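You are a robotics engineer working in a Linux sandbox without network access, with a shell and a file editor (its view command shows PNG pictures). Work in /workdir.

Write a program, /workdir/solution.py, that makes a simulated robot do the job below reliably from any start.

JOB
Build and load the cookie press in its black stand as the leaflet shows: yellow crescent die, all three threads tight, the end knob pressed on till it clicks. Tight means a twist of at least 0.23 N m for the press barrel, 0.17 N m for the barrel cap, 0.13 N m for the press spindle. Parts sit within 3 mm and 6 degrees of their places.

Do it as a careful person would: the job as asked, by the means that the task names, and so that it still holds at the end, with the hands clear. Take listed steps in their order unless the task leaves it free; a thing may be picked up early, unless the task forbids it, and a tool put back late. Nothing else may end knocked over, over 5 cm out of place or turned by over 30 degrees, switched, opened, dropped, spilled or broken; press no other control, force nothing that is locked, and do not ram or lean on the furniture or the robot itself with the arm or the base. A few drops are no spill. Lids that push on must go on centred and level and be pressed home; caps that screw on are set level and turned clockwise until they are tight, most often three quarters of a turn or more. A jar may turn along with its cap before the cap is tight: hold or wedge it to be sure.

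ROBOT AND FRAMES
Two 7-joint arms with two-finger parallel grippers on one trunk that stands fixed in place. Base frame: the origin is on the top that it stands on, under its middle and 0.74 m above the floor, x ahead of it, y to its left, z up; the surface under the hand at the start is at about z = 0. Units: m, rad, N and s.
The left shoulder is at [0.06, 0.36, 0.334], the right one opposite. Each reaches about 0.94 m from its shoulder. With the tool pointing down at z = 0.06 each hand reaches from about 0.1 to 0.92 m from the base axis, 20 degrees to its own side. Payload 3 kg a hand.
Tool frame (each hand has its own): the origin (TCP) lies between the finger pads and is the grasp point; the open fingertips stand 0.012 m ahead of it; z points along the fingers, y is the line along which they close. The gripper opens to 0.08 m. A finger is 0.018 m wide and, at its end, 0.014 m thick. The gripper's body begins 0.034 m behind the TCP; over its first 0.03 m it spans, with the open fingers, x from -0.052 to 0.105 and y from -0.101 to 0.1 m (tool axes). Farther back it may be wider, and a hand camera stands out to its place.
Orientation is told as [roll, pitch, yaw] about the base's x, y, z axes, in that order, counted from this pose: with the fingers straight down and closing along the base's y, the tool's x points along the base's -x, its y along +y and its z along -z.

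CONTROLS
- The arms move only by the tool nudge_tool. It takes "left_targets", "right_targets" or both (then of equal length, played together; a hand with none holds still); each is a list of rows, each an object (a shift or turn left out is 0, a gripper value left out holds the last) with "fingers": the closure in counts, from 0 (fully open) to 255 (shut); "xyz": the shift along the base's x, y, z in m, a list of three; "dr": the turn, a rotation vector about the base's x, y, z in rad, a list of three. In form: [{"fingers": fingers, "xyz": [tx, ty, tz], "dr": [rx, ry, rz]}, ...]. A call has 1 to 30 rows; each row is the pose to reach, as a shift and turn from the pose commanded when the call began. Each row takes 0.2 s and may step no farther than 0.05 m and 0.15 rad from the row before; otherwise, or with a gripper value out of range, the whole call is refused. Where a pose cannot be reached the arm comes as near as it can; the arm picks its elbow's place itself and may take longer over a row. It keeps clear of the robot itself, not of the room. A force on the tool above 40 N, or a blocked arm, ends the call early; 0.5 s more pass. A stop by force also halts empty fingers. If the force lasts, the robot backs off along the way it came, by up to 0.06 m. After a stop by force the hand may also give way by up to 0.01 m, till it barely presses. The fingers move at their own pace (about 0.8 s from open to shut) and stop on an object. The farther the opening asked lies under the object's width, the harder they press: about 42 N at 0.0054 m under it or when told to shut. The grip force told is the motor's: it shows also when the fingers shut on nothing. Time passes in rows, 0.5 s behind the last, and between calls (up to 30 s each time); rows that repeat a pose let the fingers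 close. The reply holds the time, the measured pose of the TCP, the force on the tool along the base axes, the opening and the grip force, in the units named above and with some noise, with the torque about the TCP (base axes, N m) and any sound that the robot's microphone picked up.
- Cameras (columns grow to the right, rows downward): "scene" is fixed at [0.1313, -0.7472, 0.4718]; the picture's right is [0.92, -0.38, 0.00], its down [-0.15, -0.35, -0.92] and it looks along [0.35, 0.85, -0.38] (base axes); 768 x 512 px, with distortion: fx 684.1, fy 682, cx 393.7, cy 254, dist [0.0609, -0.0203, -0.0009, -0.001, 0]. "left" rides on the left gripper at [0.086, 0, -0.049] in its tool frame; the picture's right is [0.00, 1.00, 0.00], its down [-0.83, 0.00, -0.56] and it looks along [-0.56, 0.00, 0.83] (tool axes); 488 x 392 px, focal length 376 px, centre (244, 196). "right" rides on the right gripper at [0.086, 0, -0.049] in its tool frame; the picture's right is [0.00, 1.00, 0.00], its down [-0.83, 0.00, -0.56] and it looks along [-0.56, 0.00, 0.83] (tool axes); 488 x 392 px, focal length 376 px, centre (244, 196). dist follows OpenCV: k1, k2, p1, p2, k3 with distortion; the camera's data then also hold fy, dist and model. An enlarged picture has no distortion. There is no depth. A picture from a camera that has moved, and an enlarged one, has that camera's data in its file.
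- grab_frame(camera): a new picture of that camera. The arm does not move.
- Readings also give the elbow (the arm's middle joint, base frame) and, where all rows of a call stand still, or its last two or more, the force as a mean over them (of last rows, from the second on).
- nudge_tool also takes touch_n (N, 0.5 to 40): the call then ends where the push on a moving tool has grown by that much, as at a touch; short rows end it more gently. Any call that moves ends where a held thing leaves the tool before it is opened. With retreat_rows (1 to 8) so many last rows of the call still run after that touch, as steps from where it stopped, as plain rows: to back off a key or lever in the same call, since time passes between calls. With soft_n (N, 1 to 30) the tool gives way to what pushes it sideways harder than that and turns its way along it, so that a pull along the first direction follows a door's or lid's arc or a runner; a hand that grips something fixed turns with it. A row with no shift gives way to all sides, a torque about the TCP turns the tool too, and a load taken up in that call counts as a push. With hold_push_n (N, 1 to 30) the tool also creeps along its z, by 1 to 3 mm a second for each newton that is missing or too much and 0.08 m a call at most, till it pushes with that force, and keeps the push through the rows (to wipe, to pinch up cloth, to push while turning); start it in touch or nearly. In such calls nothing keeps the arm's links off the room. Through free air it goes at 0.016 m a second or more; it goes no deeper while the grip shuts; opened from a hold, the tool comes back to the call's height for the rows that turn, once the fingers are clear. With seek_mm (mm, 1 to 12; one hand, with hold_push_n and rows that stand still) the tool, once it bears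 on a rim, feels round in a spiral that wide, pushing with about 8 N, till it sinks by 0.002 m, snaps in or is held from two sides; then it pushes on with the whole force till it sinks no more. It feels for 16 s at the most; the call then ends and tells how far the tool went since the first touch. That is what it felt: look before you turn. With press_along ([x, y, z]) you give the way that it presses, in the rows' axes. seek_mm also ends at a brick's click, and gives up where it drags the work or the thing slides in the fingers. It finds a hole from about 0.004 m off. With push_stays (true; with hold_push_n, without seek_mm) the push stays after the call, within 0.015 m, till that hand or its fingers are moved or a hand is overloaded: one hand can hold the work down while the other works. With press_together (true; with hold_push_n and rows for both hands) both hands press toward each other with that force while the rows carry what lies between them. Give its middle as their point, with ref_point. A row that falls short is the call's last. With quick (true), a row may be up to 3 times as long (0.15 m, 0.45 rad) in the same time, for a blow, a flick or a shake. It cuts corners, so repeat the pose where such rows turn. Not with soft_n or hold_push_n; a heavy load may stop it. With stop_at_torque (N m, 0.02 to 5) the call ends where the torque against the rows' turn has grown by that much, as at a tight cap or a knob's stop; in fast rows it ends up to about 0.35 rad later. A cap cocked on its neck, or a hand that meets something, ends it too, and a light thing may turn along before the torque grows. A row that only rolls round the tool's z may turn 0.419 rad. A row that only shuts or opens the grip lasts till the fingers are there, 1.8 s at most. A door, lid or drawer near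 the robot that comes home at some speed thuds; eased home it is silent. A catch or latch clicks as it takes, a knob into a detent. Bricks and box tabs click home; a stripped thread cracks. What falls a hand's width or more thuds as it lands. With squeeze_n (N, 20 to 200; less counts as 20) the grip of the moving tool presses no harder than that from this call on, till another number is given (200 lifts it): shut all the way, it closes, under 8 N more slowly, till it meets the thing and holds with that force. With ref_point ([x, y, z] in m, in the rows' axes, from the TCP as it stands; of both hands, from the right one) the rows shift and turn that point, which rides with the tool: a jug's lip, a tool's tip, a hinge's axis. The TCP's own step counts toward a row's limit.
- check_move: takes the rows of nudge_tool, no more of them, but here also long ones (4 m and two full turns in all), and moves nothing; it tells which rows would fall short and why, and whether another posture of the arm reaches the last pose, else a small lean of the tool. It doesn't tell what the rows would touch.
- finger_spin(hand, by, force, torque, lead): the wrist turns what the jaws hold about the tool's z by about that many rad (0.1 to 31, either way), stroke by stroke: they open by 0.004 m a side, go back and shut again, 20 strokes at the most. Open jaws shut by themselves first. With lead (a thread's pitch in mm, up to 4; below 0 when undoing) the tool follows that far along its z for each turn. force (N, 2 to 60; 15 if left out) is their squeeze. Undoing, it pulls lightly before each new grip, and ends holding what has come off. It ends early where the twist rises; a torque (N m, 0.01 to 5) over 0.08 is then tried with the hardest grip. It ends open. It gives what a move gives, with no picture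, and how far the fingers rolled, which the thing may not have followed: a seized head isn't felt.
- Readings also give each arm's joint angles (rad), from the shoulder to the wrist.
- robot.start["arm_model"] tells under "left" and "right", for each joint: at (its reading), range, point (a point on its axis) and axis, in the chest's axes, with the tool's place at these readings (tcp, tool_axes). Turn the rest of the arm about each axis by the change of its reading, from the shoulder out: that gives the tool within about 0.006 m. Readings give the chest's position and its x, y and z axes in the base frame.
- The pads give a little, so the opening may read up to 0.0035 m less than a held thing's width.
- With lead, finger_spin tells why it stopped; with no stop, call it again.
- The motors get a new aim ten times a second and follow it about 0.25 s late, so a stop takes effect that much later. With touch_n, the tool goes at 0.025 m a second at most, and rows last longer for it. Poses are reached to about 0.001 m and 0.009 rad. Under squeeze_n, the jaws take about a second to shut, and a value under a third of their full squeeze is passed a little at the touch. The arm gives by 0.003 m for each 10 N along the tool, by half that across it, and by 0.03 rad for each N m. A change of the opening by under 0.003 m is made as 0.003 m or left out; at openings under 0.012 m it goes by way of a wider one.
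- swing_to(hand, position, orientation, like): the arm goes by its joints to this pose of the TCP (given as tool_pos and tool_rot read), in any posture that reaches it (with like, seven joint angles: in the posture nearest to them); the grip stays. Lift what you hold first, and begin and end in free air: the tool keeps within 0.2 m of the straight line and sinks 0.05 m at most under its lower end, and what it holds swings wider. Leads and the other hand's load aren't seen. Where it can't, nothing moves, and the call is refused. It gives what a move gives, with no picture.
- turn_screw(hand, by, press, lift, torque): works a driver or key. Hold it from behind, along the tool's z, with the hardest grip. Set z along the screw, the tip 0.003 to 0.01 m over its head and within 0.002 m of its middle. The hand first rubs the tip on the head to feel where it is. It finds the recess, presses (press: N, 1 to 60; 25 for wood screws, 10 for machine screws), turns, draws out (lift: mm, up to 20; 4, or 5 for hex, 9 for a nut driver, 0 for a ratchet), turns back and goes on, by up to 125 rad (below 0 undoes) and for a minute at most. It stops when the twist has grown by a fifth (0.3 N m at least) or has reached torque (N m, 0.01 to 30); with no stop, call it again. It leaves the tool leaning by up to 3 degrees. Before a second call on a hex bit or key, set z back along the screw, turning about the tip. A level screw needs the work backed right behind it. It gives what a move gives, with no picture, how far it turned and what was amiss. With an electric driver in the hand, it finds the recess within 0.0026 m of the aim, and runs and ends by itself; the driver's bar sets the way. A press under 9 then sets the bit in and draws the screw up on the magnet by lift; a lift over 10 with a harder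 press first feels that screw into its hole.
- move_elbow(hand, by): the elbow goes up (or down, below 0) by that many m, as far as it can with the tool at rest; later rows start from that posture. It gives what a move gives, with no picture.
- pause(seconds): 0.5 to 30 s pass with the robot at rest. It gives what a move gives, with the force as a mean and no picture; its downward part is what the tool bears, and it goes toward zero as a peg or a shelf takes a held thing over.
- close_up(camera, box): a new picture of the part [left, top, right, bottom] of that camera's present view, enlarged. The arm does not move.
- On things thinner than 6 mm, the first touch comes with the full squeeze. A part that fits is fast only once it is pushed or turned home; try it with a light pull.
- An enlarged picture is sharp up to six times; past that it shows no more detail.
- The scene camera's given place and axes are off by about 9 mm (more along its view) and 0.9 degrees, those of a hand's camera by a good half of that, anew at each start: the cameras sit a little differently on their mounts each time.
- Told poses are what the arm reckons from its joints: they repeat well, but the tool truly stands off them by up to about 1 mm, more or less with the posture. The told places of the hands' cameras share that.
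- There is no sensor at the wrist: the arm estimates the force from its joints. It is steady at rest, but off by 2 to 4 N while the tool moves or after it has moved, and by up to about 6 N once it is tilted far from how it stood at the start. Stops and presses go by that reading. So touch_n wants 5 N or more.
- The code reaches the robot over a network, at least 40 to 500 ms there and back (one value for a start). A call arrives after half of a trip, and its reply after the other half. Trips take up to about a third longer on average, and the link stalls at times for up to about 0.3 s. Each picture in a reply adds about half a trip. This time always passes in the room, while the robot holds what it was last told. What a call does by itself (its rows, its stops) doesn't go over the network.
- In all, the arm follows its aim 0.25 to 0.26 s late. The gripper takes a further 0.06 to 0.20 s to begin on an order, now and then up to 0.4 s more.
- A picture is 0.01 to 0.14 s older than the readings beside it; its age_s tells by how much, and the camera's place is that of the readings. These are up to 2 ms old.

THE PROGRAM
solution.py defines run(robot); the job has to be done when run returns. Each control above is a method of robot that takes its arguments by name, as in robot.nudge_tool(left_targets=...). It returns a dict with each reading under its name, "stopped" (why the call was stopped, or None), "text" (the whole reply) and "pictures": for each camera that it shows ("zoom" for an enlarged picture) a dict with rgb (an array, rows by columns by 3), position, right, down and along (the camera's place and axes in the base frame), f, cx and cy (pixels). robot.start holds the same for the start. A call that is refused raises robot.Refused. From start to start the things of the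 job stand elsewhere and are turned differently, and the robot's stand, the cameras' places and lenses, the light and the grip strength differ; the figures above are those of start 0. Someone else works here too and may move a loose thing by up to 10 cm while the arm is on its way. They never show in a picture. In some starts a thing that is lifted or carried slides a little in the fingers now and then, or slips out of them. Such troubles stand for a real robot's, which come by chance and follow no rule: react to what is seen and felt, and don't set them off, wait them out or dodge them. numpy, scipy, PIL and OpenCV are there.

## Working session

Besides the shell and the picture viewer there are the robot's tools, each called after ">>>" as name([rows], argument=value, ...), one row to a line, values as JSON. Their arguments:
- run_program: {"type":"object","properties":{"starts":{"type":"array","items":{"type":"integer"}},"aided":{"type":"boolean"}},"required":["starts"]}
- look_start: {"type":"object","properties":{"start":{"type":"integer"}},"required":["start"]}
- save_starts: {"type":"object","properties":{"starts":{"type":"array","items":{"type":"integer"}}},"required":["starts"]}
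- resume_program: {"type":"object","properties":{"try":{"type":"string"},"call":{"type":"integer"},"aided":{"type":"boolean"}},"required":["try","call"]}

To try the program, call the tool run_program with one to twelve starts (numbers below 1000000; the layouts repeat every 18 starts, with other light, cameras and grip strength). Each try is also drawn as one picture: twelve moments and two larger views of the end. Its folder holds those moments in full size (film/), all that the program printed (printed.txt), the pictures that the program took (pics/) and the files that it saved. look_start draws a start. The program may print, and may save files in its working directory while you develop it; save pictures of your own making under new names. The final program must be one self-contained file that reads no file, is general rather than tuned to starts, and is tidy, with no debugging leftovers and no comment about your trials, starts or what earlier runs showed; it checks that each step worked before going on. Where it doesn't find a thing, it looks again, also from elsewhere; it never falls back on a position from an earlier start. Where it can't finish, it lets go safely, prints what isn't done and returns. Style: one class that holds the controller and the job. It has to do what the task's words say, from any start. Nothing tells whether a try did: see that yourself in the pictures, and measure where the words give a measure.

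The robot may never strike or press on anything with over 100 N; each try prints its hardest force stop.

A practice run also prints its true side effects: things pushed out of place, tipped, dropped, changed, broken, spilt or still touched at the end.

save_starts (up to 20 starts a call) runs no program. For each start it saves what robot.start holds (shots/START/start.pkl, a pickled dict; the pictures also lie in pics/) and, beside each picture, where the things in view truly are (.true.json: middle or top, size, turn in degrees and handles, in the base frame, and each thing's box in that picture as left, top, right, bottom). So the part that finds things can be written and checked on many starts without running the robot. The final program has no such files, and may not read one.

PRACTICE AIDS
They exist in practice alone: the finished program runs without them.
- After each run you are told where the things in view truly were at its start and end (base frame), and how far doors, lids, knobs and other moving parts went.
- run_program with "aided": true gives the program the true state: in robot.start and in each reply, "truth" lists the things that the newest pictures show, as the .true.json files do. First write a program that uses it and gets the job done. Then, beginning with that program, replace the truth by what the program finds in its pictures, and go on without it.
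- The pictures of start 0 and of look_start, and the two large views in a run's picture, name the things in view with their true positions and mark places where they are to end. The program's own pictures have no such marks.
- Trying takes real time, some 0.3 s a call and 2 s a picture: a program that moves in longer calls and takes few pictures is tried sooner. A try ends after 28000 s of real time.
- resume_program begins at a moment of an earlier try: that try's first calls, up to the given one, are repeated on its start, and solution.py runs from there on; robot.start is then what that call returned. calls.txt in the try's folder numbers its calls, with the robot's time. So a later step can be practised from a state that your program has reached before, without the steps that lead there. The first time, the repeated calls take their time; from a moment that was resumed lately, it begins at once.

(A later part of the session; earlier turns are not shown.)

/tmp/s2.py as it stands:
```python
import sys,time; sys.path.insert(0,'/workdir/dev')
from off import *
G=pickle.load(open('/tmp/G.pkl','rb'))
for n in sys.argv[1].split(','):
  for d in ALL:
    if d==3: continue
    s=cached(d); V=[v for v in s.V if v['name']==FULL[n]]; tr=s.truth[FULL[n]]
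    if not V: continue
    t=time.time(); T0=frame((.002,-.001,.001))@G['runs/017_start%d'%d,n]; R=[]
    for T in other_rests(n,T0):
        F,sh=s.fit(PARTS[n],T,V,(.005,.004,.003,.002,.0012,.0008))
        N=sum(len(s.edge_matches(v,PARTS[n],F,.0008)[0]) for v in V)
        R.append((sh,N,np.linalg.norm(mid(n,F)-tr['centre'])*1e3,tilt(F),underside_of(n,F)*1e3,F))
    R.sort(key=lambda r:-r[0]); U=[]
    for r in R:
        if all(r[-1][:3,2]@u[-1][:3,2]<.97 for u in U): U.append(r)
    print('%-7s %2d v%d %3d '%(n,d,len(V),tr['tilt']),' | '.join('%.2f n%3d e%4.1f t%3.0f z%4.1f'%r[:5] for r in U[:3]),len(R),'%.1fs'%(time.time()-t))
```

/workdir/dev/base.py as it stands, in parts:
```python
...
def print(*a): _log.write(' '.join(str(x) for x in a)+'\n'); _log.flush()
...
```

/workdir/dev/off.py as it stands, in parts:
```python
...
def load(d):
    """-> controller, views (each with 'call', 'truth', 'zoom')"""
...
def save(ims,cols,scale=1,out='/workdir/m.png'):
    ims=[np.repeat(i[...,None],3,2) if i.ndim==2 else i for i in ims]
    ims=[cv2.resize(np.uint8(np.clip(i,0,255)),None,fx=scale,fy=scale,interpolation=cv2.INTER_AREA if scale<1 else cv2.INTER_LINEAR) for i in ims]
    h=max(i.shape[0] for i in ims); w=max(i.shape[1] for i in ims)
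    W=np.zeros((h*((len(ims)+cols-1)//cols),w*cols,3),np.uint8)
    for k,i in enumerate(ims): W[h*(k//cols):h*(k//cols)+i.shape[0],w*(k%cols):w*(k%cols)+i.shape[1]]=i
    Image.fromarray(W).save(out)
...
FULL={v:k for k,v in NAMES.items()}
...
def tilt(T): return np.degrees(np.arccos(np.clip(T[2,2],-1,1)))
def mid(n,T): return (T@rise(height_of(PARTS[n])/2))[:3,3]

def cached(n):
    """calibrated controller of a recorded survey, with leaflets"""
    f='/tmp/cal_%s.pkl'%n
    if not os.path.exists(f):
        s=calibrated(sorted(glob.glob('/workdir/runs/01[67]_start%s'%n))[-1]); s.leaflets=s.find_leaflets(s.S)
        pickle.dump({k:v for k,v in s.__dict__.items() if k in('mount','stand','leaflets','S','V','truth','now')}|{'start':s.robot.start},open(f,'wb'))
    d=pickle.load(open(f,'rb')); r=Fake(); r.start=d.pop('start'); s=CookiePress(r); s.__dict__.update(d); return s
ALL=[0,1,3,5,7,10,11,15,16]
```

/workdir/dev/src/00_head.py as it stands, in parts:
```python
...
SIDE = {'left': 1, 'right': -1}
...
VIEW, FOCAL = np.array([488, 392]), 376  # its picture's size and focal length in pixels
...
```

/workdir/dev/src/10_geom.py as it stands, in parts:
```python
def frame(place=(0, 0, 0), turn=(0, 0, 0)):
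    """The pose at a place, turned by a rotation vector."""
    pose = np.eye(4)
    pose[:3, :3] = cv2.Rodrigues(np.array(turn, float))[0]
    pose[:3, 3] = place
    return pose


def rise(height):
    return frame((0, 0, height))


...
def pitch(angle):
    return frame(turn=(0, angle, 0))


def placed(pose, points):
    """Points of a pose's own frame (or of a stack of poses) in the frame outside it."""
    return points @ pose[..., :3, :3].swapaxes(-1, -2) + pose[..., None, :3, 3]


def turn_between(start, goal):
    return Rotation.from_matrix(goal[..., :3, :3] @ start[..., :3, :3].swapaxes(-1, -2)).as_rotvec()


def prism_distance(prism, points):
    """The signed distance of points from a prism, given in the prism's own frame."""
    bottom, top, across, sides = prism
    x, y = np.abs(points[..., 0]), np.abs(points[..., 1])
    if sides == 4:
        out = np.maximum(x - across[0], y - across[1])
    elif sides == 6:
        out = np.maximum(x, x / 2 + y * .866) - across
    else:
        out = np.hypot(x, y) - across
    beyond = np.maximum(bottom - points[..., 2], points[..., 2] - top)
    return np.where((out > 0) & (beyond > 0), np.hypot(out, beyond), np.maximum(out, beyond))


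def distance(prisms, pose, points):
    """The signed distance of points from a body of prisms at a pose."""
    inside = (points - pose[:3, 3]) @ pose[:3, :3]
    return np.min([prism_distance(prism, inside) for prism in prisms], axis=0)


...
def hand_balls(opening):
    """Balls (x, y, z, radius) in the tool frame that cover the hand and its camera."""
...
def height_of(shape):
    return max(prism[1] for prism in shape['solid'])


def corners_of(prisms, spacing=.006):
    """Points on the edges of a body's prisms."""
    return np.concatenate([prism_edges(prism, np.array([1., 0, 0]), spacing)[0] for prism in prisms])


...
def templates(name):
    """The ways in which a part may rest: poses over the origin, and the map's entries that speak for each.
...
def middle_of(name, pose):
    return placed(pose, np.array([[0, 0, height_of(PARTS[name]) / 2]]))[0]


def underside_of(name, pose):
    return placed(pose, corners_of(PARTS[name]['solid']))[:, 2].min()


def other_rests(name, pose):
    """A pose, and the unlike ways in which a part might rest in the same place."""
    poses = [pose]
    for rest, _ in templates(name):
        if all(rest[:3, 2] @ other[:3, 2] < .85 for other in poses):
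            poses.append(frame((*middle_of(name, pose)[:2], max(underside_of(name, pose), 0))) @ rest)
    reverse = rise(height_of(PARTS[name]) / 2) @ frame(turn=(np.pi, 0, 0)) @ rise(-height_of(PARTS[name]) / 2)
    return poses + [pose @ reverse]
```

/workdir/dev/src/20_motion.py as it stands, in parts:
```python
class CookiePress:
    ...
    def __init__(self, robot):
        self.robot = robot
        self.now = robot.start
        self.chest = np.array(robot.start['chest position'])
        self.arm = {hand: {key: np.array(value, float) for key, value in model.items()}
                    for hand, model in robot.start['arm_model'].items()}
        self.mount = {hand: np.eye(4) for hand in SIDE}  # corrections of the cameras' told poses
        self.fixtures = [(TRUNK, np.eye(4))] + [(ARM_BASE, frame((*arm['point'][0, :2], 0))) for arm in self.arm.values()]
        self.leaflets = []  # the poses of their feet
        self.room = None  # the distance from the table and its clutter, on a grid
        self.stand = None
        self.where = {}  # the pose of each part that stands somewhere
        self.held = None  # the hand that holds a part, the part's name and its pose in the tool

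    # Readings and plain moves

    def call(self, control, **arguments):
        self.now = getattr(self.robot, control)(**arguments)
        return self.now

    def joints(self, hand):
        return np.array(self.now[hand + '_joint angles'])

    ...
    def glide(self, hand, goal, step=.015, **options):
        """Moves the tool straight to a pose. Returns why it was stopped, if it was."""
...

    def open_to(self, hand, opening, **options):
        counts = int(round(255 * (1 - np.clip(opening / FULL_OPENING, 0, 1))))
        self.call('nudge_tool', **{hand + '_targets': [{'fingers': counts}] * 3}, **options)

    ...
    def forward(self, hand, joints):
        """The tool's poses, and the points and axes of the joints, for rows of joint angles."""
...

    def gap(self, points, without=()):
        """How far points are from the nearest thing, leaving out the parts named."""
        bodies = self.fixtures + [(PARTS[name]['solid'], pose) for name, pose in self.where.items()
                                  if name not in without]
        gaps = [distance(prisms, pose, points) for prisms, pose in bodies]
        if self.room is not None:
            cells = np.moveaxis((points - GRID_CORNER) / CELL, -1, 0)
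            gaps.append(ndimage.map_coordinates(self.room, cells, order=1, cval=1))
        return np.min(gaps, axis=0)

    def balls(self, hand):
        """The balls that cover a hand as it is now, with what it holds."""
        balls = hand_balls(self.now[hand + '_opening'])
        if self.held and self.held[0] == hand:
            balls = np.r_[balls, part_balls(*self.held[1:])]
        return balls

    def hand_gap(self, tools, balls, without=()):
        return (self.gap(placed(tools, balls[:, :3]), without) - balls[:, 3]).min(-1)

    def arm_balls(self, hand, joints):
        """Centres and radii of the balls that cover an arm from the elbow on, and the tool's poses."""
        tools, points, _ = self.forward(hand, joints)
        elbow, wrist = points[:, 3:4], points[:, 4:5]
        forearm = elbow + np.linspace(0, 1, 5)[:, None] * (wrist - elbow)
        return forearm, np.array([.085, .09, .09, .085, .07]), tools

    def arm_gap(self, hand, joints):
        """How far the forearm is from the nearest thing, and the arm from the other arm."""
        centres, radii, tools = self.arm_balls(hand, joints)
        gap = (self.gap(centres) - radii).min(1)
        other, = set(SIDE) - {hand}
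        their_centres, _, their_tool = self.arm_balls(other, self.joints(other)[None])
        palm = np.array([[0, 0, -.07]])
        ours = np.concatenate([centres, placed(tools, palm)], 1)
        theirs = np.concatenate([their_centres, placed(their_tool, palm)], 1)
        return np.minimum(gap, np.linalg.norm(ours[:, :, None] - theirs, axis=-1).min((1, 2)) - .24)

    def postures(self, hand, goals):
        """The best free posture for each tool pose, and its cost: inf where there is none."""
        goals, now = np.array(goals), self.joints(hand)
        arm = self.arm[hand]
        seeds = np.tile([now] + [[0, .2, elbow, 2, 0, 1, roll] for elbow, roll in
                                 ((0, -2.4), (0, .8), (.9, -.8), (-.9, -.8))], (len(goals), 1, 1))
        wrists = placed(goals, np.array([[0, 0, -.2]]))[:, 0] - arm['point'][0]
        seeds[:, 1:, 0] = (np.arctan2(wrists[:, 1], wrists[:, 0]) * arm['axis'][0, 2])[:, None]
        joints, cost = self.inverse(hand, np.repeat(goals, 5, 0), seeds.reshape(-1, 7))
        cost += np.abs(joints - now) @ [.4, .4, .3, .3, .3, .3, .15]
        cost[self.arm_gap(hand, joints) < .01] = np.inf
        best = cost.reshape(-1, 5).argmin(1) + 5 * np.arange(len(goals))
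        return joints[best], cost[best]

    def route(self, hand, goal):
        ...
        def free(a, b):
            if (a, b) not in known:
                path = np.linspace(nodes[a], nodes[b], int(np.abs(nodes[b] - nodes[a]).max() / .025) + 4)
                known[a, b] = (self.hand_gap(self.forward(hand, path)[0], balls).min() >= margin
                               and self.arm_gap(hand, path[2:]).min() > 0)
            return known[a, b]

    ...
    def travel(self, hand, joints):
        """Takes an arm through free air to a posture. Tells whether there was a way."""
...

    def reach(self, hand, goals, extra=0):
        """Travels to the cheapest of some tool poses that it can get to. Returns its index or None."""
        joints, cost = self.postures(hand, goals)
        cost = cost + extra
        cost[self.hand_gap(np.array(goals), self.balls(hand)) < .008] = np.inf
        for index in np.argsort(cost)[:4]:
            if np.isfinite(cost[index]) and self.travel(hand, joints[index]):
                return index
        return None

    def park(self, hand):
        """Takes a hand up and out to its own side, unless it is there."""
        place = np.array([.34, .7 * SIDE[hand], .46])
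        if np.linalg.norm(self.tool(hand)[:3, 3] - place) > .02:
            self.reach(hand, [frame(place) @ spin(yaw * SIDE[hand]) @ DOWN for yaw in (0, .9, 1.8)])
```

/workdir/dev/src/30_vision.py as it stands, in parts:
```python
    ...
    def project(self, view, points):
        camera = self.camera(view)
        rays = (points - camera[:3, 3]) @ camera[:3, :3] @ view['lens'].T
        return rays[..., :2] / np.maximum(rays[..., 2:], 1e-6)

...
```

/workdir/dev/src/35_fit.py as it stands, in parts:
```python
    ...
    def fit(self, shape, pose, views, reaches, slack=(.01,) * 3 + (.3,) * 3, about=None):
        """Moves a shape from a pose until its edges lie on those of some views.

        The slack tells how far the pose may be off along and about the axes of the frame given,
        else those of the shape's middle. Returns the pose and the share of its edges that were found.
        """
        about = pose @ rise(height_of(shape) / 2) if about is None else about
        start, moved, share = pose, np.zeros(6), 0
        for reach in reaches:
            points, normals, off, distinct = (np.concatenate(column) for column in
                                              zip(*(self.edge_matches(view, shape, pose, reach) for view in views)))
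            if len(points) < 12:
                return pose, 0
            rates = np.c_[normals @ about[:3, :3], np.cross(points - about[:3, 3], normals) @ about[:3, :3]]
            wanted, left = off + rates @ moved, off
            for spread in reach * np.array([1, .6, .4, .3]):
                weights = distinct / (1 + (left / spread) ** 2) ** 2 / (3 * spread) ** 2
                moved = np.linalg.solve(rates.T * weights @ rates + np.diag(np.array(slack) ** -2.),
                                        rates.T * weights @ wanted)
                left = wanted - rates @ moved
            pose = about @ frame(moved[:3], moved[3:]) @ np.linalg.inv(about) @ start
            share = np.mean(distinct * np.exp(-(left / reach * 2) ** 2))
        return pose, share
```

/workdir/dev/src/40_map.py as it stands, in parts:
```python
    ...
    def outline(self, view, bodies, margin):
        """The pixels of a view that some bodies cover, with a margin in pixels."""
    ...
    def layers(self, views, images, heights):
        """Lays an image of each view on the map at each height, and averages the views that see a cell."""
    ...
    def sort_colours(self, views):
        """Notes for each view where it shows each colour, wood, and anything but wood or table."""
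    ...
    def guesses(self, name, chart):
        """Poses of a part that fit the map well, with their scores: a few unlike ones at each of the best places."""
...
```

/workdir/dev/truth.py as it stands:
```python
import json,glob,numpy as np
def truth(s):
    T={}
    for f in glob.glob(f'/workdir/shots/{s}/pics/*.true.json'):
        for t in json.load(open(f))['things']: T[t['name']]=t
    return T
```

```bash
cd /workdir; python3 dev/refus.py 'runs/017*' 'runs/016*' ; cat > /tmp/r.py <<'E'
import sys; sys.path.insert(0,'/workdir/dev')
from off import *
rows=pickle.load(open('/tmp/sw.pkl','rb')); s=cached(0)
for h in SIDE:
  for q in ([0.1,-0.3,-1.1,2.0,-0.3,1.2,-0.8],[0,-.4,-1.4,1.9,-.4,1.5,-.8],[0,-.3,-1.5,1.8,-.3,1.6,0]):
    T,P,A=s.forward(h,np.array([q])); print(h,T[0,:3,3],T[0,:3,2],T[0,:3,0],P[0,3],P[0,4])
ok=np.array([r['ok'] for r in rows]); X=[]
for r in rows:
    o,=set(SIDE)-{r['h']}; _,Po,Ao=s.forward(o,r['qo'][None]); P=r['P']
    fore=P[:,3:4]+np.linspace(0,1,6)[:,None]*(P[:,4:5]-P[:,3:4]); hb=hand_balls(.08); hand=placed(r['T'],hb[:,:3])
    sh=Po[0,1]+np.linspace(-.07,.07,3)[:,None]*Ao[0,1]; up=Po[0,1]+np.linspace(0,1,4)[:,None]*(Po[0,2]-Po[0,1]); base=Po[0,1]-np.outer(np.linspace(0,.33,6),[0,0,1])
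    d=lambda A,B,rad=0:(np.linalg.norm(A[:,:,None]-B,axis=-1).min(2)-rad).min()
    own=P[0,1]-np.outer(np.linspace(0,.33,6),[0,0,1])
    X.append([d(fore,sh),d(hand,sh,hb[:,3]),d(fore,up),d(hand,base,hb[:,3]),d(hand,own,hb[:,3]),np.hypot(fore[...,0],fore[...,1]).min(),(np.hypot(hand[...,0],hand[...,1])-hb[:,3]).min()])
X=np.array(X)
for k,n in enumerate('fore-sh hand-sh fore-up hand-base hand-own fore-pole hand-pole'.split()): print(n,np.percentile(X[ok,k],[0,1,5,20]),np.percentile(X[~ok,k],[5,25,50,75,95,100]))
pickle.dump((X,ok),open('/tmp/X.pkl','wb'))
E
python3 /tmp/r.py; grep -h REFUSED runs/01[67]*/log.txt | sed 's/[0-9.-]\+/N/g' | sort | uniq -c
```

```text
848 163
dev from like [0.0194 0.0604 0.0993 0.1424 0.1932]
left [0.2976 0.8459 0.4195] [ 0.0401  0.0848 -0.9956] [-0.9945 -0.0935 -0.0481] [0.0101 0.439  0.6472] [0.2344 0.76   0.6175]
left [0.0448 0.8758 0.3953] [-0.0412 -0.1608 -0.9861] [-0.882  -0.458   0.1115] [-0.0501  0.4414  0.6308] [0.0289 0.8257 0.614 ]
left [0.0072 0.8728 0.4179] [-0.0253 -0.2239 -0.9743] [-0.1323 -0.9653  0.2253] [-0.0278  0.4424  0.6379] [0.0008 0.8341 0.6394]
right [ 0.2977 -0.8458  0.4196] [ 0.0403 -0.0849 -0.9956] [-0.9944  0.0935 -0.0483] [ 0.0101 -0.439   0.6472] [ 0.2345 -0.7599  0.6177]
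right [ 0.0449 -0.8757  0.3955] [-0.041   0.1606 -0.9862] [-0.882   0.458   0.1113] [-0.05   -0.4414  0.6308] [ 0.029  -0.8257  0.6142]
right [ 0.0073 -0.8727  0.418 ] [-0.0251  0.2237 -0.9743] [-0.1323  0.9653  0.2251] [-0.0277 -0.4424  0.6379] [ 0.0009 -0.834   0.6395]
fore-sh [0.1892 0.2001 0.2139 0.2596] [0.1285 0.1575 0.1692 0.1871 0.205  0.6269]
hand-sh [0.064  0.0686 0.0985 0.1541] [0.0449 0.0668 0.0802 0.101  0.1279 0.4836]
fore-up [0.2534 0.2648 0.2799 0.3193] [0.1951 0.2245 0.2376 0.2535 0.2711 0.6487]
hand-base [0.0873 0.1031 0.1433 0.2032] [0.0892 0.0994 0.1228 0.1411 0.1734 0.5323]
hand-own [0.1354 0.1539 0.2103 0.2285] [0.3558 0.4931 0.5391 0.5671 0.6255 0.699 ]
fore-pole [0.1407 0.1439 0.1668 0.1956] [0.1519 0.1583 0.1657 0.1756 0.1916 0.3674]
hand-pole [0.0672 0.069  0.1169 0.1801] [0.1957 0.2349 0.257  0.3024 0.3454 0.398 ]
    163 REFUSED swing_to it found no way there; nothing moved
```

```bash
cd /workdir
cat > dev/src/05_const.py <<'E'

# A part's frame lies in the middle of its underside, with z up as it sits in the press.
# solid, holes: its prisms, each (bottom, top, half width, sides); 0 sides mean round, a box has two half widths.
# tilts: the ways in which it may rest. grips: where on its axis to take it, and its width there; best first.
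# slant: how far off its axis the fingers may point when it goes into the press.
# entry, rest, seat: its height as it meets the press, when it has gone in, and when it is home.
PARTS = {
    'ring': dict(solid=[(.0007, .0198, .0277, 6)], holes=[(0, .0033, .0168, 0), (.0033, .02, .0243, 0)],
                 colour='red', tilts=(0, .35, 1.57, 2.8, 3.14), grips=[(.014, .0555), (.01, .0555)],
                 slant=.3, entry=.012, rest=.006, seat=.006),
    'die': dict(solid=[(0, .004, .022, 0)], holes=[], reversible=True,
                colour='yellow', tilts=(0, .35), grips=[(.0025, .044)],
                slant=.3, entry=.026, rest=.009, seat=.009),
    'barrel': dict(solid=[(0, .094, .023, 0), (.017, .0267, .0262, 0)], holes=[(0, .094, .0215, 0)], clear=True,
                   colour='pale', tilts=(0, 1.63, 3.14), grips=[(.073, .046), (.06, .046), (.047, .046), (.006, .046)],
                   slant=0, entry=.026, rest=.0195, seat=.013, twist=.55),
    'dough': dict(solid=[(.001, .051, .017, 0)], holes=[], reversible=True, soft=True,
                  colour='yellow', tilts=(0, .3, 1.57), grips=[(.037, .0345), (.029, .0345)],
                  slant=.3, entry=.108, rest=.013, seat=.013),
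    'piston': dict(solid=[(.001, .011, .019, 0), (.011, .039, .0075, 0)], holes=[],
                   colour='pale', tilts=(0, .35, 1.95), grips=[(.032, .0145)],
                   slant=.3, entry=.108, rest=.065, seat=.065),
    'cap': dict(solid=[(.0005, .0155, .028, 0), (.0155, .03, .011, 0)], holes=[(0, .012, .0235, 0), (.012, .03, .0063, 0)],
                colour='red', tilts=(0, .35, 1.57, 2.5, 3.14), grips=[(.011, .056), (.007, .056)],
                slant=0, entry=.107, rest=.103, seat=.096, twist=.42),
    'spindle': dict(solid=[(0, .076, .005, 0), (.076, .085, .0112, 0), (.085, .099, .006, 6), (.099, .1085, .004, 0)], holes=[],
                    colour='steel', tilts=(0, 1.5), grips=[(.078, .0225)],
                    slant=1.6, entry=.126, rest=.114, seat=.105, twist=.3),
    'handle': dict(solid=[(.0005, .014, (.0445, .006), 4), (.0005, .014, .0142, 0)], holes=[(0, .014, .0063, 6)], reversible=True,
                   colour='black', tilts=(0, .45, 1.57), grips=[(.007, .028)],
                   slant=.3, entry=.215, rest=.191, seat=.191),
    'knob': dict(solid=[(0, .013, .01, 0), (.005, .016, .008, 0)], holes=[(0, .002, .0043, 0)],
                 colour='red', tilts=(0, .5, 1.57, 3.14), grips=[(.009, .02)],
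                 slant=1.1, entry=.215, rest=.2065, seat=.2055),
}
COLOURS = ['red', 'yellow', 'black', 'pale', 'steel']
TRUNK = [(0, 1.2, .05, 0), (0, .1, (.07, .09), 4)]
ARM_BASE = [(0, .36, .07, 0)]
STAND = [(0, .0075, (.042, .042), 4), (0, .012, .035, 0)]
HOLDER = [(0, .03, .013, 0)]  # the wooden one that the spindle stands in
BOARD = .008  # its thickness
LEAFLET = [(0, .31, (.004, .214), 4)]  # its face, from the middle of its foot up the slope
LEAFLET_LEAN = .524
CELL, LEVEL = .002, .004  # the table's map: the width of its cells and the step between its levels
GRID_CORNER, GRID = np.array([-.06, -.72, 0]), (390, 740)
TOPS = np.r_[BOARD:.05:.004, .05:.2:.012]  # the heights that the map tells apart for clutter
SURVEY = {  # where the cameras go to see the table: x, y, z and their lean
    'right': [(.36, -.4, .58, 0), (.24, -.32, .52, 0), (.18, -.24, .5, .5),
              (.36, -.16, .58, 0), (.24, -.08, .52, 0), (.28, 0, .6, .45)],
    'left': [(.36, .56, .58, 0), (.28, .48, .6, .45), (.24, .4, .52, 0),
             (.36, .32, .58, 0), (.18, .24, .5, .5), (.24, .16, .52, 0)],
}
PARKED = np.array([.1, -.3, -1, 2, -.3, 1.2, -.8])  # an arm's joints when it is out of the way
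E
python3 - <<'E'
p='/workdir/dev/src/20_motion.py'; s=open(p).read()
a=s.index("        self.fixtures = [(TRUNK"); b=s.index("    # Readings and plain moves")
s=s[:a]+"""        self.fixtures = [(TRUNK, np.eye(4))] + [(ARM_BASE, frame((*arm['point'][0, :2], 0)))
                                                for arm in self.arm.values()]
        self.wall = max(self.tool(hand)[0, 3] for hand in SIDE) + .08  # no hand goes farther ahead
        self.stand = None
        self.leaflets = []  # the poses of their feet
        self.clutter = None  # for each cell of the map and each height, how far off the nearest clutter is
        self.spots = []  # free, level places
        self.where = {}  # the pose of each part that stands somewhere
        self.done = []  # the parts that are home
        self.held = None  # the hand that holds a part, the part's name and its pose in the tool
        self.surveys = 0

"""+s[b:]
a=s.index("    def gap("); b=s.index("    def balls(")
s=s[:a]+'''    def gap(self, points, without=()):
        """How far points are from the nearest thing, leaving out the parts named."""
        bodies = self.fixtures + [(PARTS[name]['solid'], pose) for name, pose in self.where.items()
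                                  if name not in without]
        gaps = [distance(prisms, pose, points) for prisms, pose in bodies]
        gaps += [points[..., 2], self.wall - points[..., 0]]
        if self.clutter is None:  # nothing is known of the table yet, so keep well above it
            gaps.append(points[..., 2] - np.clip(points[..., 0] - .18, .12, .28))
        else:
            cells = np.clip(np.int32((points - GRID_CORNER)[..., :2] / CELL + .5), 0, np.array(GRID) - 1)
            gaps.append(joint_distance(self.clutter[cells[..., 0], cells[..., 1]], points[..., 2:] - TOPS).min(-1))
        return np.min(gaps, axis=0)

'''+s[b:]
s=s.replace("            balls = np.r_[balls, part_balls(*self.held[1:])]","            balls = np.r_[balls, part_balls(*self.held[1:])]")
a=s.index("    def arm_balls("); b=s.index("    def postures(")
s=s[:a]+'''    def arm_line(self, hand, joints):
        """Points along an arm: three across its shoulder, then the forearm from the elbow on, and the palm."""
        tools, points, axes = self.forward(hand, joints)
        shoulder = points[:, 1:2] + np.linspace(-.07, .07, 3)[:, None] * axes[:, 1:2]
        forearm = points[:, 3:4] + np.linspace(0, 1, 5)[:, None] * (points[:, 4:5] - points[:, 3:4])
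        return np.concatenate([shoulder, forearm, placed(tools, np.array([[0, 0, -.07]]))], 1)

    def arm_gap(self, hand, joints):
        """How much room the forearm has to spare from the nearest thing, and the arm from the other arm."""
        other, = set(SIDE) - {hand}
        ours, theirs = self.arm_line(hand, joints)[:, 3:], self.arm_line(other, self.joints(other)[None])
        apart = np.linalg.norm(ours[:, :, None] - theirs, axis=-1) - np.repeat([.2, .24], [3, 6])
        return np.minimum((self.gap(ours[:, :-1]) - [.085, .09, .09, .085, .07]).min(1), apart.min((1, 2)))

'''+s[b:]
s=s.replace("""        cost[self.arm_gap(hand, joints) < .01] = np.inf
""","""        cost[self.arm_gap(hand, joints) < .01] = np.inf
""")
s=s.replace('''    def arm_gap(self, hand, joints):
        """How much room the forearm has to spare from the nearest thing, and the arm from the other arm."""
        other, = set(SIDE) - {hand}
        ours, theirs = self.arm_line(hand, joints)[:, 3:], self.arm_line(other, self.joints(other)[None])
''','''    def arm_gap(self, hand, joints, parked=True):
        """How much room the forearm has to spare from the nearest thing, and the arm from the other arm."""
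        other, = set(SIDE) - {hand}
        ours = self.arm_line(hand, joints)[:, 3:]
        theirs = self.arm_line(other, (PARKED if parked else self.joints(other))[None])
''')
s=s.replace("self.arm_gap(hand, path[2:]).min() > 0","self.arm_gap(hand, path[2:], parked=False).min() > 0")
a=s.index("    def reach(")
s=s[:a]+'''    def park(self, hand):
        """Takes an arm up and out to its own side, unless it is there."""
        if np.abs(self.joints(hand) - PARKED).max() > .25 and not self.travel(hand, PARKED):
            raise RuntimeError(f'the {hand} arm finds no way aside')

    def reach(self, goals, extra=0, hands=tuple(SIDE)):
        """Takes a hand to the cheapest tool pose that it can get to. Returns the hand and the pose's index, or None."""
        choices = []
        for hand in hands:
            free = np.flatnonzero(self.hand_gap(np.array(goals), self.balls(hand)) > .006)
            if len(free):
                joints, cost = self.postures(hand, np.array(goals)[free])
                choices += zip(cost + np.broadcast_to(extra, len(goals))[free], itertools.repeat(hand), free, joints)
        for cost, hand, index, joints in sorted(choices, key=lambda choice: choice[0])[:8]:
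            if np.isfinite(cost):
                self.park(*set(SIDE) - {hand})
                if self.travel(hand, joints):
                    return hand, index
        return None
'''
s=s.replace('''    def open_to(''','''    def settle(self, hand, goal):
        """Moves the tool through free air to a pose, and takes up what it falls short by."""
        for _ in range(3):
            tool = self.tool(hand)
            if np.linalg.norm(goal[:3, 3] - tool[:3, 3]) < .0003 and np.linalg.norm(turn_between(tool, goal)) < .004:
                break
            stopped = self.glide(hand, goal)
            if stopped:
                raise RuntimeError(f'the {hand} hand was stopped: {stopped}')

    def open_to(''')
open(p,'w').write(s)

p='/workdir/dev/src/10_geom.py'; s=open(p).read()
s=s.replace('''def prism_distance(''','''def joint_distance(out, beyond):
    """The signed distance from a prism of what lies so far out from its sides and beyond its ends."""
    return np.where((out > 0) & (beyond > 0), np.hypot(out, beyond), np.maximum(out, beyond))


def prism_distance(''')
s=s.replace("""    beyond = np.maximum(bottom - points[..., 2], points[..., 2] - top)
    return np.where((out > 0) & (beyond > 0), np.hypot(out, beyond), np.maximum(out, beyond))
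""","""    return joint_distance(out, np.maximum(bottom - points[..., 2], points[..., 2] - top))
""")
a=s.index("def other_rests")
s=s[:a]+'''def tilt_of(pose):
    return np.arccos(np.clip(pose[..., 2, 2], -1, 1))


def reversed_pose(name, pose):
    """A part's pose, turned end for end about its middle."""
    return pose @ rise(height_of(PARTS[name])) @ frame(turn=(np.pi, 0, 0))


def other_rests(name, pose):
    """A pose, and the unlike ways in which a part might rest in the same place."""
    poses = [pose, reversed_pose(name, pose)]
    for rest, _ in templates(name):
        if all(rest[:3, 2] @ other[:3, 2] < .85 for other in poses):
            poses.append(frame((*middle_of(name, pose)[:2], max(underside_of(name, pose), 0))) @ rest)
    return poses


def part_balls(name, grip):
    """Balls in the tool frame on the edges of a part that is held at a pose."""
    return np.pad(placed(grip, corners_of(PARTS[name]['solid'], .015)), ((0, 0), (0, 1)))
'''
open(p,'w').write(s)

p='/workdir/dev/src/35_fit.py'; s=open(p).read()
s=s.replace("""Returns the pose and the share of its edges that were found.""","""Returns the pose and how well each of its edge points was found.""")
s=s.replace("start, moved, share = pose, np.zeros(6), 0","start, moved = pose, np.zeros(6)").replace("                return pose, 0\n","                return pose, np.zeros(1)\n")
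s=s.replace("""            share = np.mean(distinct * np.exp(-(left / reach * 2) ** 2))
        return pose, share""","""        return pose, distinct * np.exp(-(left / reaches[-1] * 2) ** 2)

    def best_fit(self, name, poses, views):
        \"\"\"The pose of a part that close views bear out best, starting from each of some. None if there is none.\"\"\"
        shape = PARTS[name]
        fits = [self.fit(shape, pose, views, (.006, .004, .003, .002, .0012, .0008)) for pose in poses]
        pose, found = max(fits, key=lambda fit: (fit[1] - .2).sum() * (underside_of(name, fit[0]) > -.005))
        if found.mean() < (.26 if shape.get('clear') else .4):
            return None
        return reversed_pose(name, pose) if shape.get('reversible') and pose[2, 2] < 0 else pose""")
open(p,'w').write(s)
E
cat >> dev/src/40_map.py <<'E'

    def locate(self, name, chart, views):
        """The likeliest pose of a loose part in the views of a survey, or None."""
        best, enough = None, .03
        for score, guess in self.guesses(name, chart):
            seeing = [view for view in views
                      if (np.abs(self.project(view, middle_of(name, guess)) - VIEW / 2) < VIEW / 2).all()]
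            if seeing:
                pose, found = self.fit(PARTS[name], guess, seeing, (.005, .004, .003, .002, .0015))
                taken = any(distance(PARTS[other]['solid'], there, middle_of(name, pose)) < .002
                            for other, there in self.where.items())
                if score * found.mean() > enough and -.006 < underside_of(name, pose) < .03 and not taken:
                    best, enough = pose, score * found.mean()
        return best

    def map_clutter(self, views):
        """Maps the boards and whatever stands where all views show something else than ground, and the free spots."""
        parts = [(PARTS[name]['solid'], pose) for name, pose in self.where.items()] + [(STAND, self.stand)]
        things = [view['things'] & ~self.outline(view, parts, 3) for view in views]
        ground = [np.dstack([view['wood'], ~view['wood'] & ~view['things']]) for view in views]
        wood, table = np.moveaxis(next(self.layers(views, ground, [BOARD])), 2, 0)
        filled, solid = [], np.zeros(GRID, bool)
        for top, layer in zip(TOPS, self.layers(views, things, TOPS - .004)):
            seen = ndimage.binary_opening(layer[..., 0] > .62)
            solid = seen if top < .025 else seen & ndimage.binary_dilation(solid)
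            filled.append(solid)
        filled[0] = filled[0] | (wood > .3)
        filled = np.uint8(np.logical_or.accumulate(filled[::-1])[::-1])
        self.clutter = CELL * np.dstack([np.minimum(cv2.distanceTransform(1 - level, cv2.DIST_L2, 5), 200)
                                         - cv2.distanceTransform(level, cv2.DIST_L2, 5) for level in filled])
        self.spots = []
        for height, share in ((BOARD, wood), (0, table)):
            level = cv2.distanceTransform(np.uint8(share > .62), cv2.DIST_L2, 5) > .04 / CELL
            self.spots += [GRID_CORNER + (*(cell * 8 * CELL), height) for cell in np.argwhere(level[::8, ::8])]

    def map_table(self, views):
        """Finds the loose parts, the larger ones first, and then maps the rest."""
        printed = [([(.018, .31, (.001, .21), 4)], foot @ pitch(LEAFLET_LEAN)) for foot in self.leaflets]
        for view in views:
            view['clear'] &= ~self.outline(view, printed, 0)
        self.sort_colours(views)
        chart = self.chart(views)
        self.where = {name: self.where[name] for name in self.done}
        for name in ('ring', 'cap', 'die', 'dough', 'handle', 'piston', 'barrel', 'spindle', 'knob'):
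            pose = None if name in self.done else self.locate(name, chart, views)
            if pose is not None:
                self.where[name] = pose
        self.map_clutter(views)
E
cat > /tmp/s.py <<'E'
import sys,time; sys.path.insert(0,'/workdir/dev')
from off import *
ims=[]
for d in sys.argv[1:] or ALL:
    s=cached(d); t=time.time(); s.map_table(s.S); o=''
    for n in PARTS:
        tr=s.truth[FULL[n]]; o+=' %s %s'%(n,'e%.1f t%.0f'%(np.linalg.norm(mid(n,s.where[n])-tr['centre'])*1e3,tilt(s.where[n])-tr['tilt']) if n in s.where else '--')
    print(d,o,round(time.time()-t,1),len(s.spots))
    H=((s.clutter<0)*TOPS).max(2); im=cv2.applyColorMap(np.uint8(255*np.sqrt(H/.2)),cv2.COLORMAP_TURBO)[...,::-1].copy()
    px=lambda p:tuple(int(v) for v in ((p-GRID_CORNER)/CELL)[1::-1])
    for p in s.spots: cv2.circle(im,px(p),1,(255,255,255),-1)
    for n,T in s.where.items():
        for p in placed(T,corners_of(PARTS[n]['solid'])): cv2.circle(im,px(p),0,(255,0,255),-1)
    for f in s.leaflets:
        for p in placed(f@pitch(LEAFLET_LEAN),corners_of(LEAFLET)): cv2.circle(im,px(p),0,(0,255,0),-1)
    ims.append(im)
save(ims,2,1.2)
E
python3 /tmp/s.py; python3 /tmp/s.py 0 5 10 1 >/dev/null
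```

```text
0  ring e1.1 t-1 die e1.7 t1 barrel e1.1 t-1 dough e1.3 t1 piston e0.6 t0 cap e0.3 t0 spindle e0.8 t0 handle e0.9 t0 knob e2.4 t-11 8.7 1543
1  ring e1.3 t177 die e1.0 t2 barrel e1.5 t-2 dough e1.4 t0 piston e1.0 t0 cap e0.3 t0 spindle e2.1 t1 handle e0.5 t0 knob e0.9 t-1 8.6 1543
3  ring e1.5 t1 die e0.7 t0 barrel e1.0 t1 dough e1.2 t0 piston e0.3 t-0 cap e0.8 t0 spindle e0.8 t1 handle e1.1 t1 knob e2.1 t-16 7.9 1281
5  ring e2.0 t-1 die e0.7 t2 barrel e1.8 t0 dough e0.8 t1 piston e0.7 t1 cap e1.0 t1 spindle e1.4 t1 handle e0.8 t3 knob e1.4 t14 8.3 1703
7  ring e1.7 t1 die e0.3 t1 barrel e0.8 t0 dough e0.6 t-1 piston e0.5 t1 cap e0.5 t1 spindle e0.8 t1 handle e0.4 t0 knob e1.1 t1 8.4 1641
10  ring e1.6 t1 die e0.6 t1 barrel e1.2 t-1 dough e1.3 t0 piston e0.4 t0 cap e0.9 t0 spindle e1.4 t0 handle e0.9 t-1 knob e3.5 t-59 9.2 939
11  ring e0.7 t160 die e1.5 t1 barrel e1.1 t0 dough e0.3 t-1 piston e1.0 t0 cap e1.0 t1 spindle e1.4 t0 handle e0.6 t1 knob e2.9 t-10 8.6 1146
15  ring e2.5 t-1 die e1.1 t1 barrel e1.1 t-1 dough e1.4 t0 piston e0.9 t0 cap e1.6 t1 spindle e1.2 t0 handle e1.2 t1 knob e2.7 t12 8.1 1251
16  ring e0.5 t-1 die e0.9 t1 barrel e1.1 t1 dough e1.3 t1 piston e0.8 t2 cap e1.8 t1 spindle e3.1 t1 handle e3.8 t1 knob e3.2 t-2 8.0 1356
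```

View /workdir/m.png

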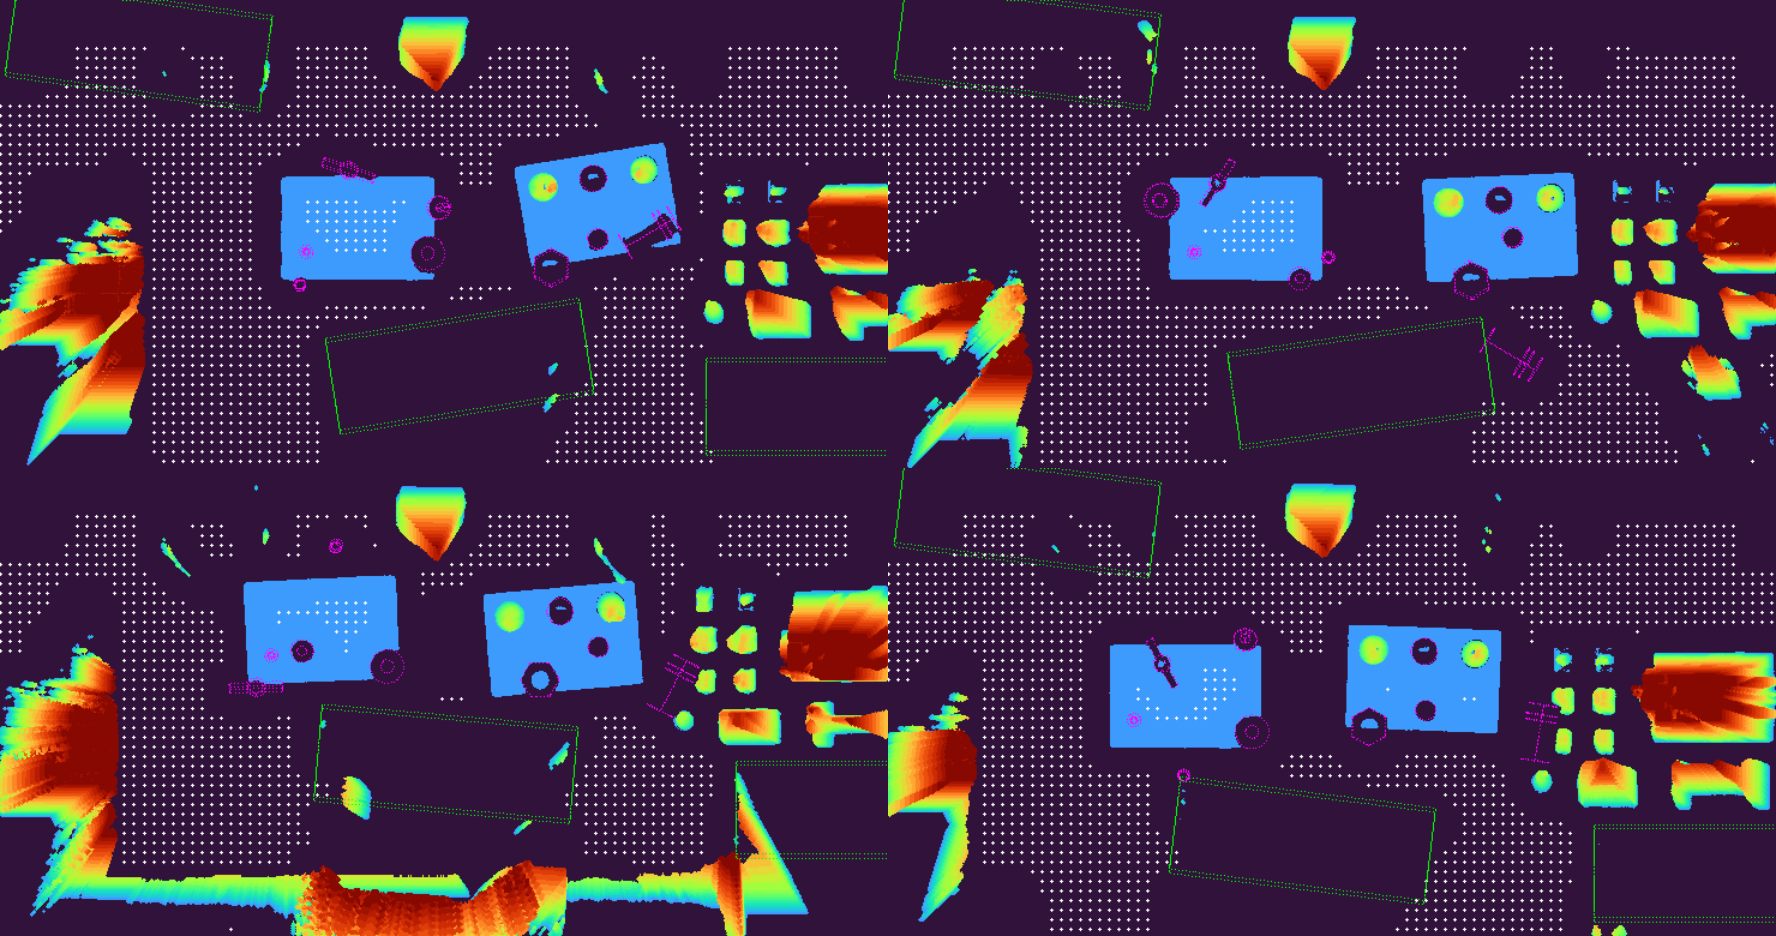

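```bash
cd /workdir; wc -l dev/src/*
```

```text
   24 dev/src/00_head.py
   53 dev/src/05_const.py
  194 dev/src/10_geom.py
  222 dev/src/20_motion.py
   83 dev/src/30_vision.py
   65 dev/src/35_fit.py
  157 dev/src/40_map.py
  798 total
```

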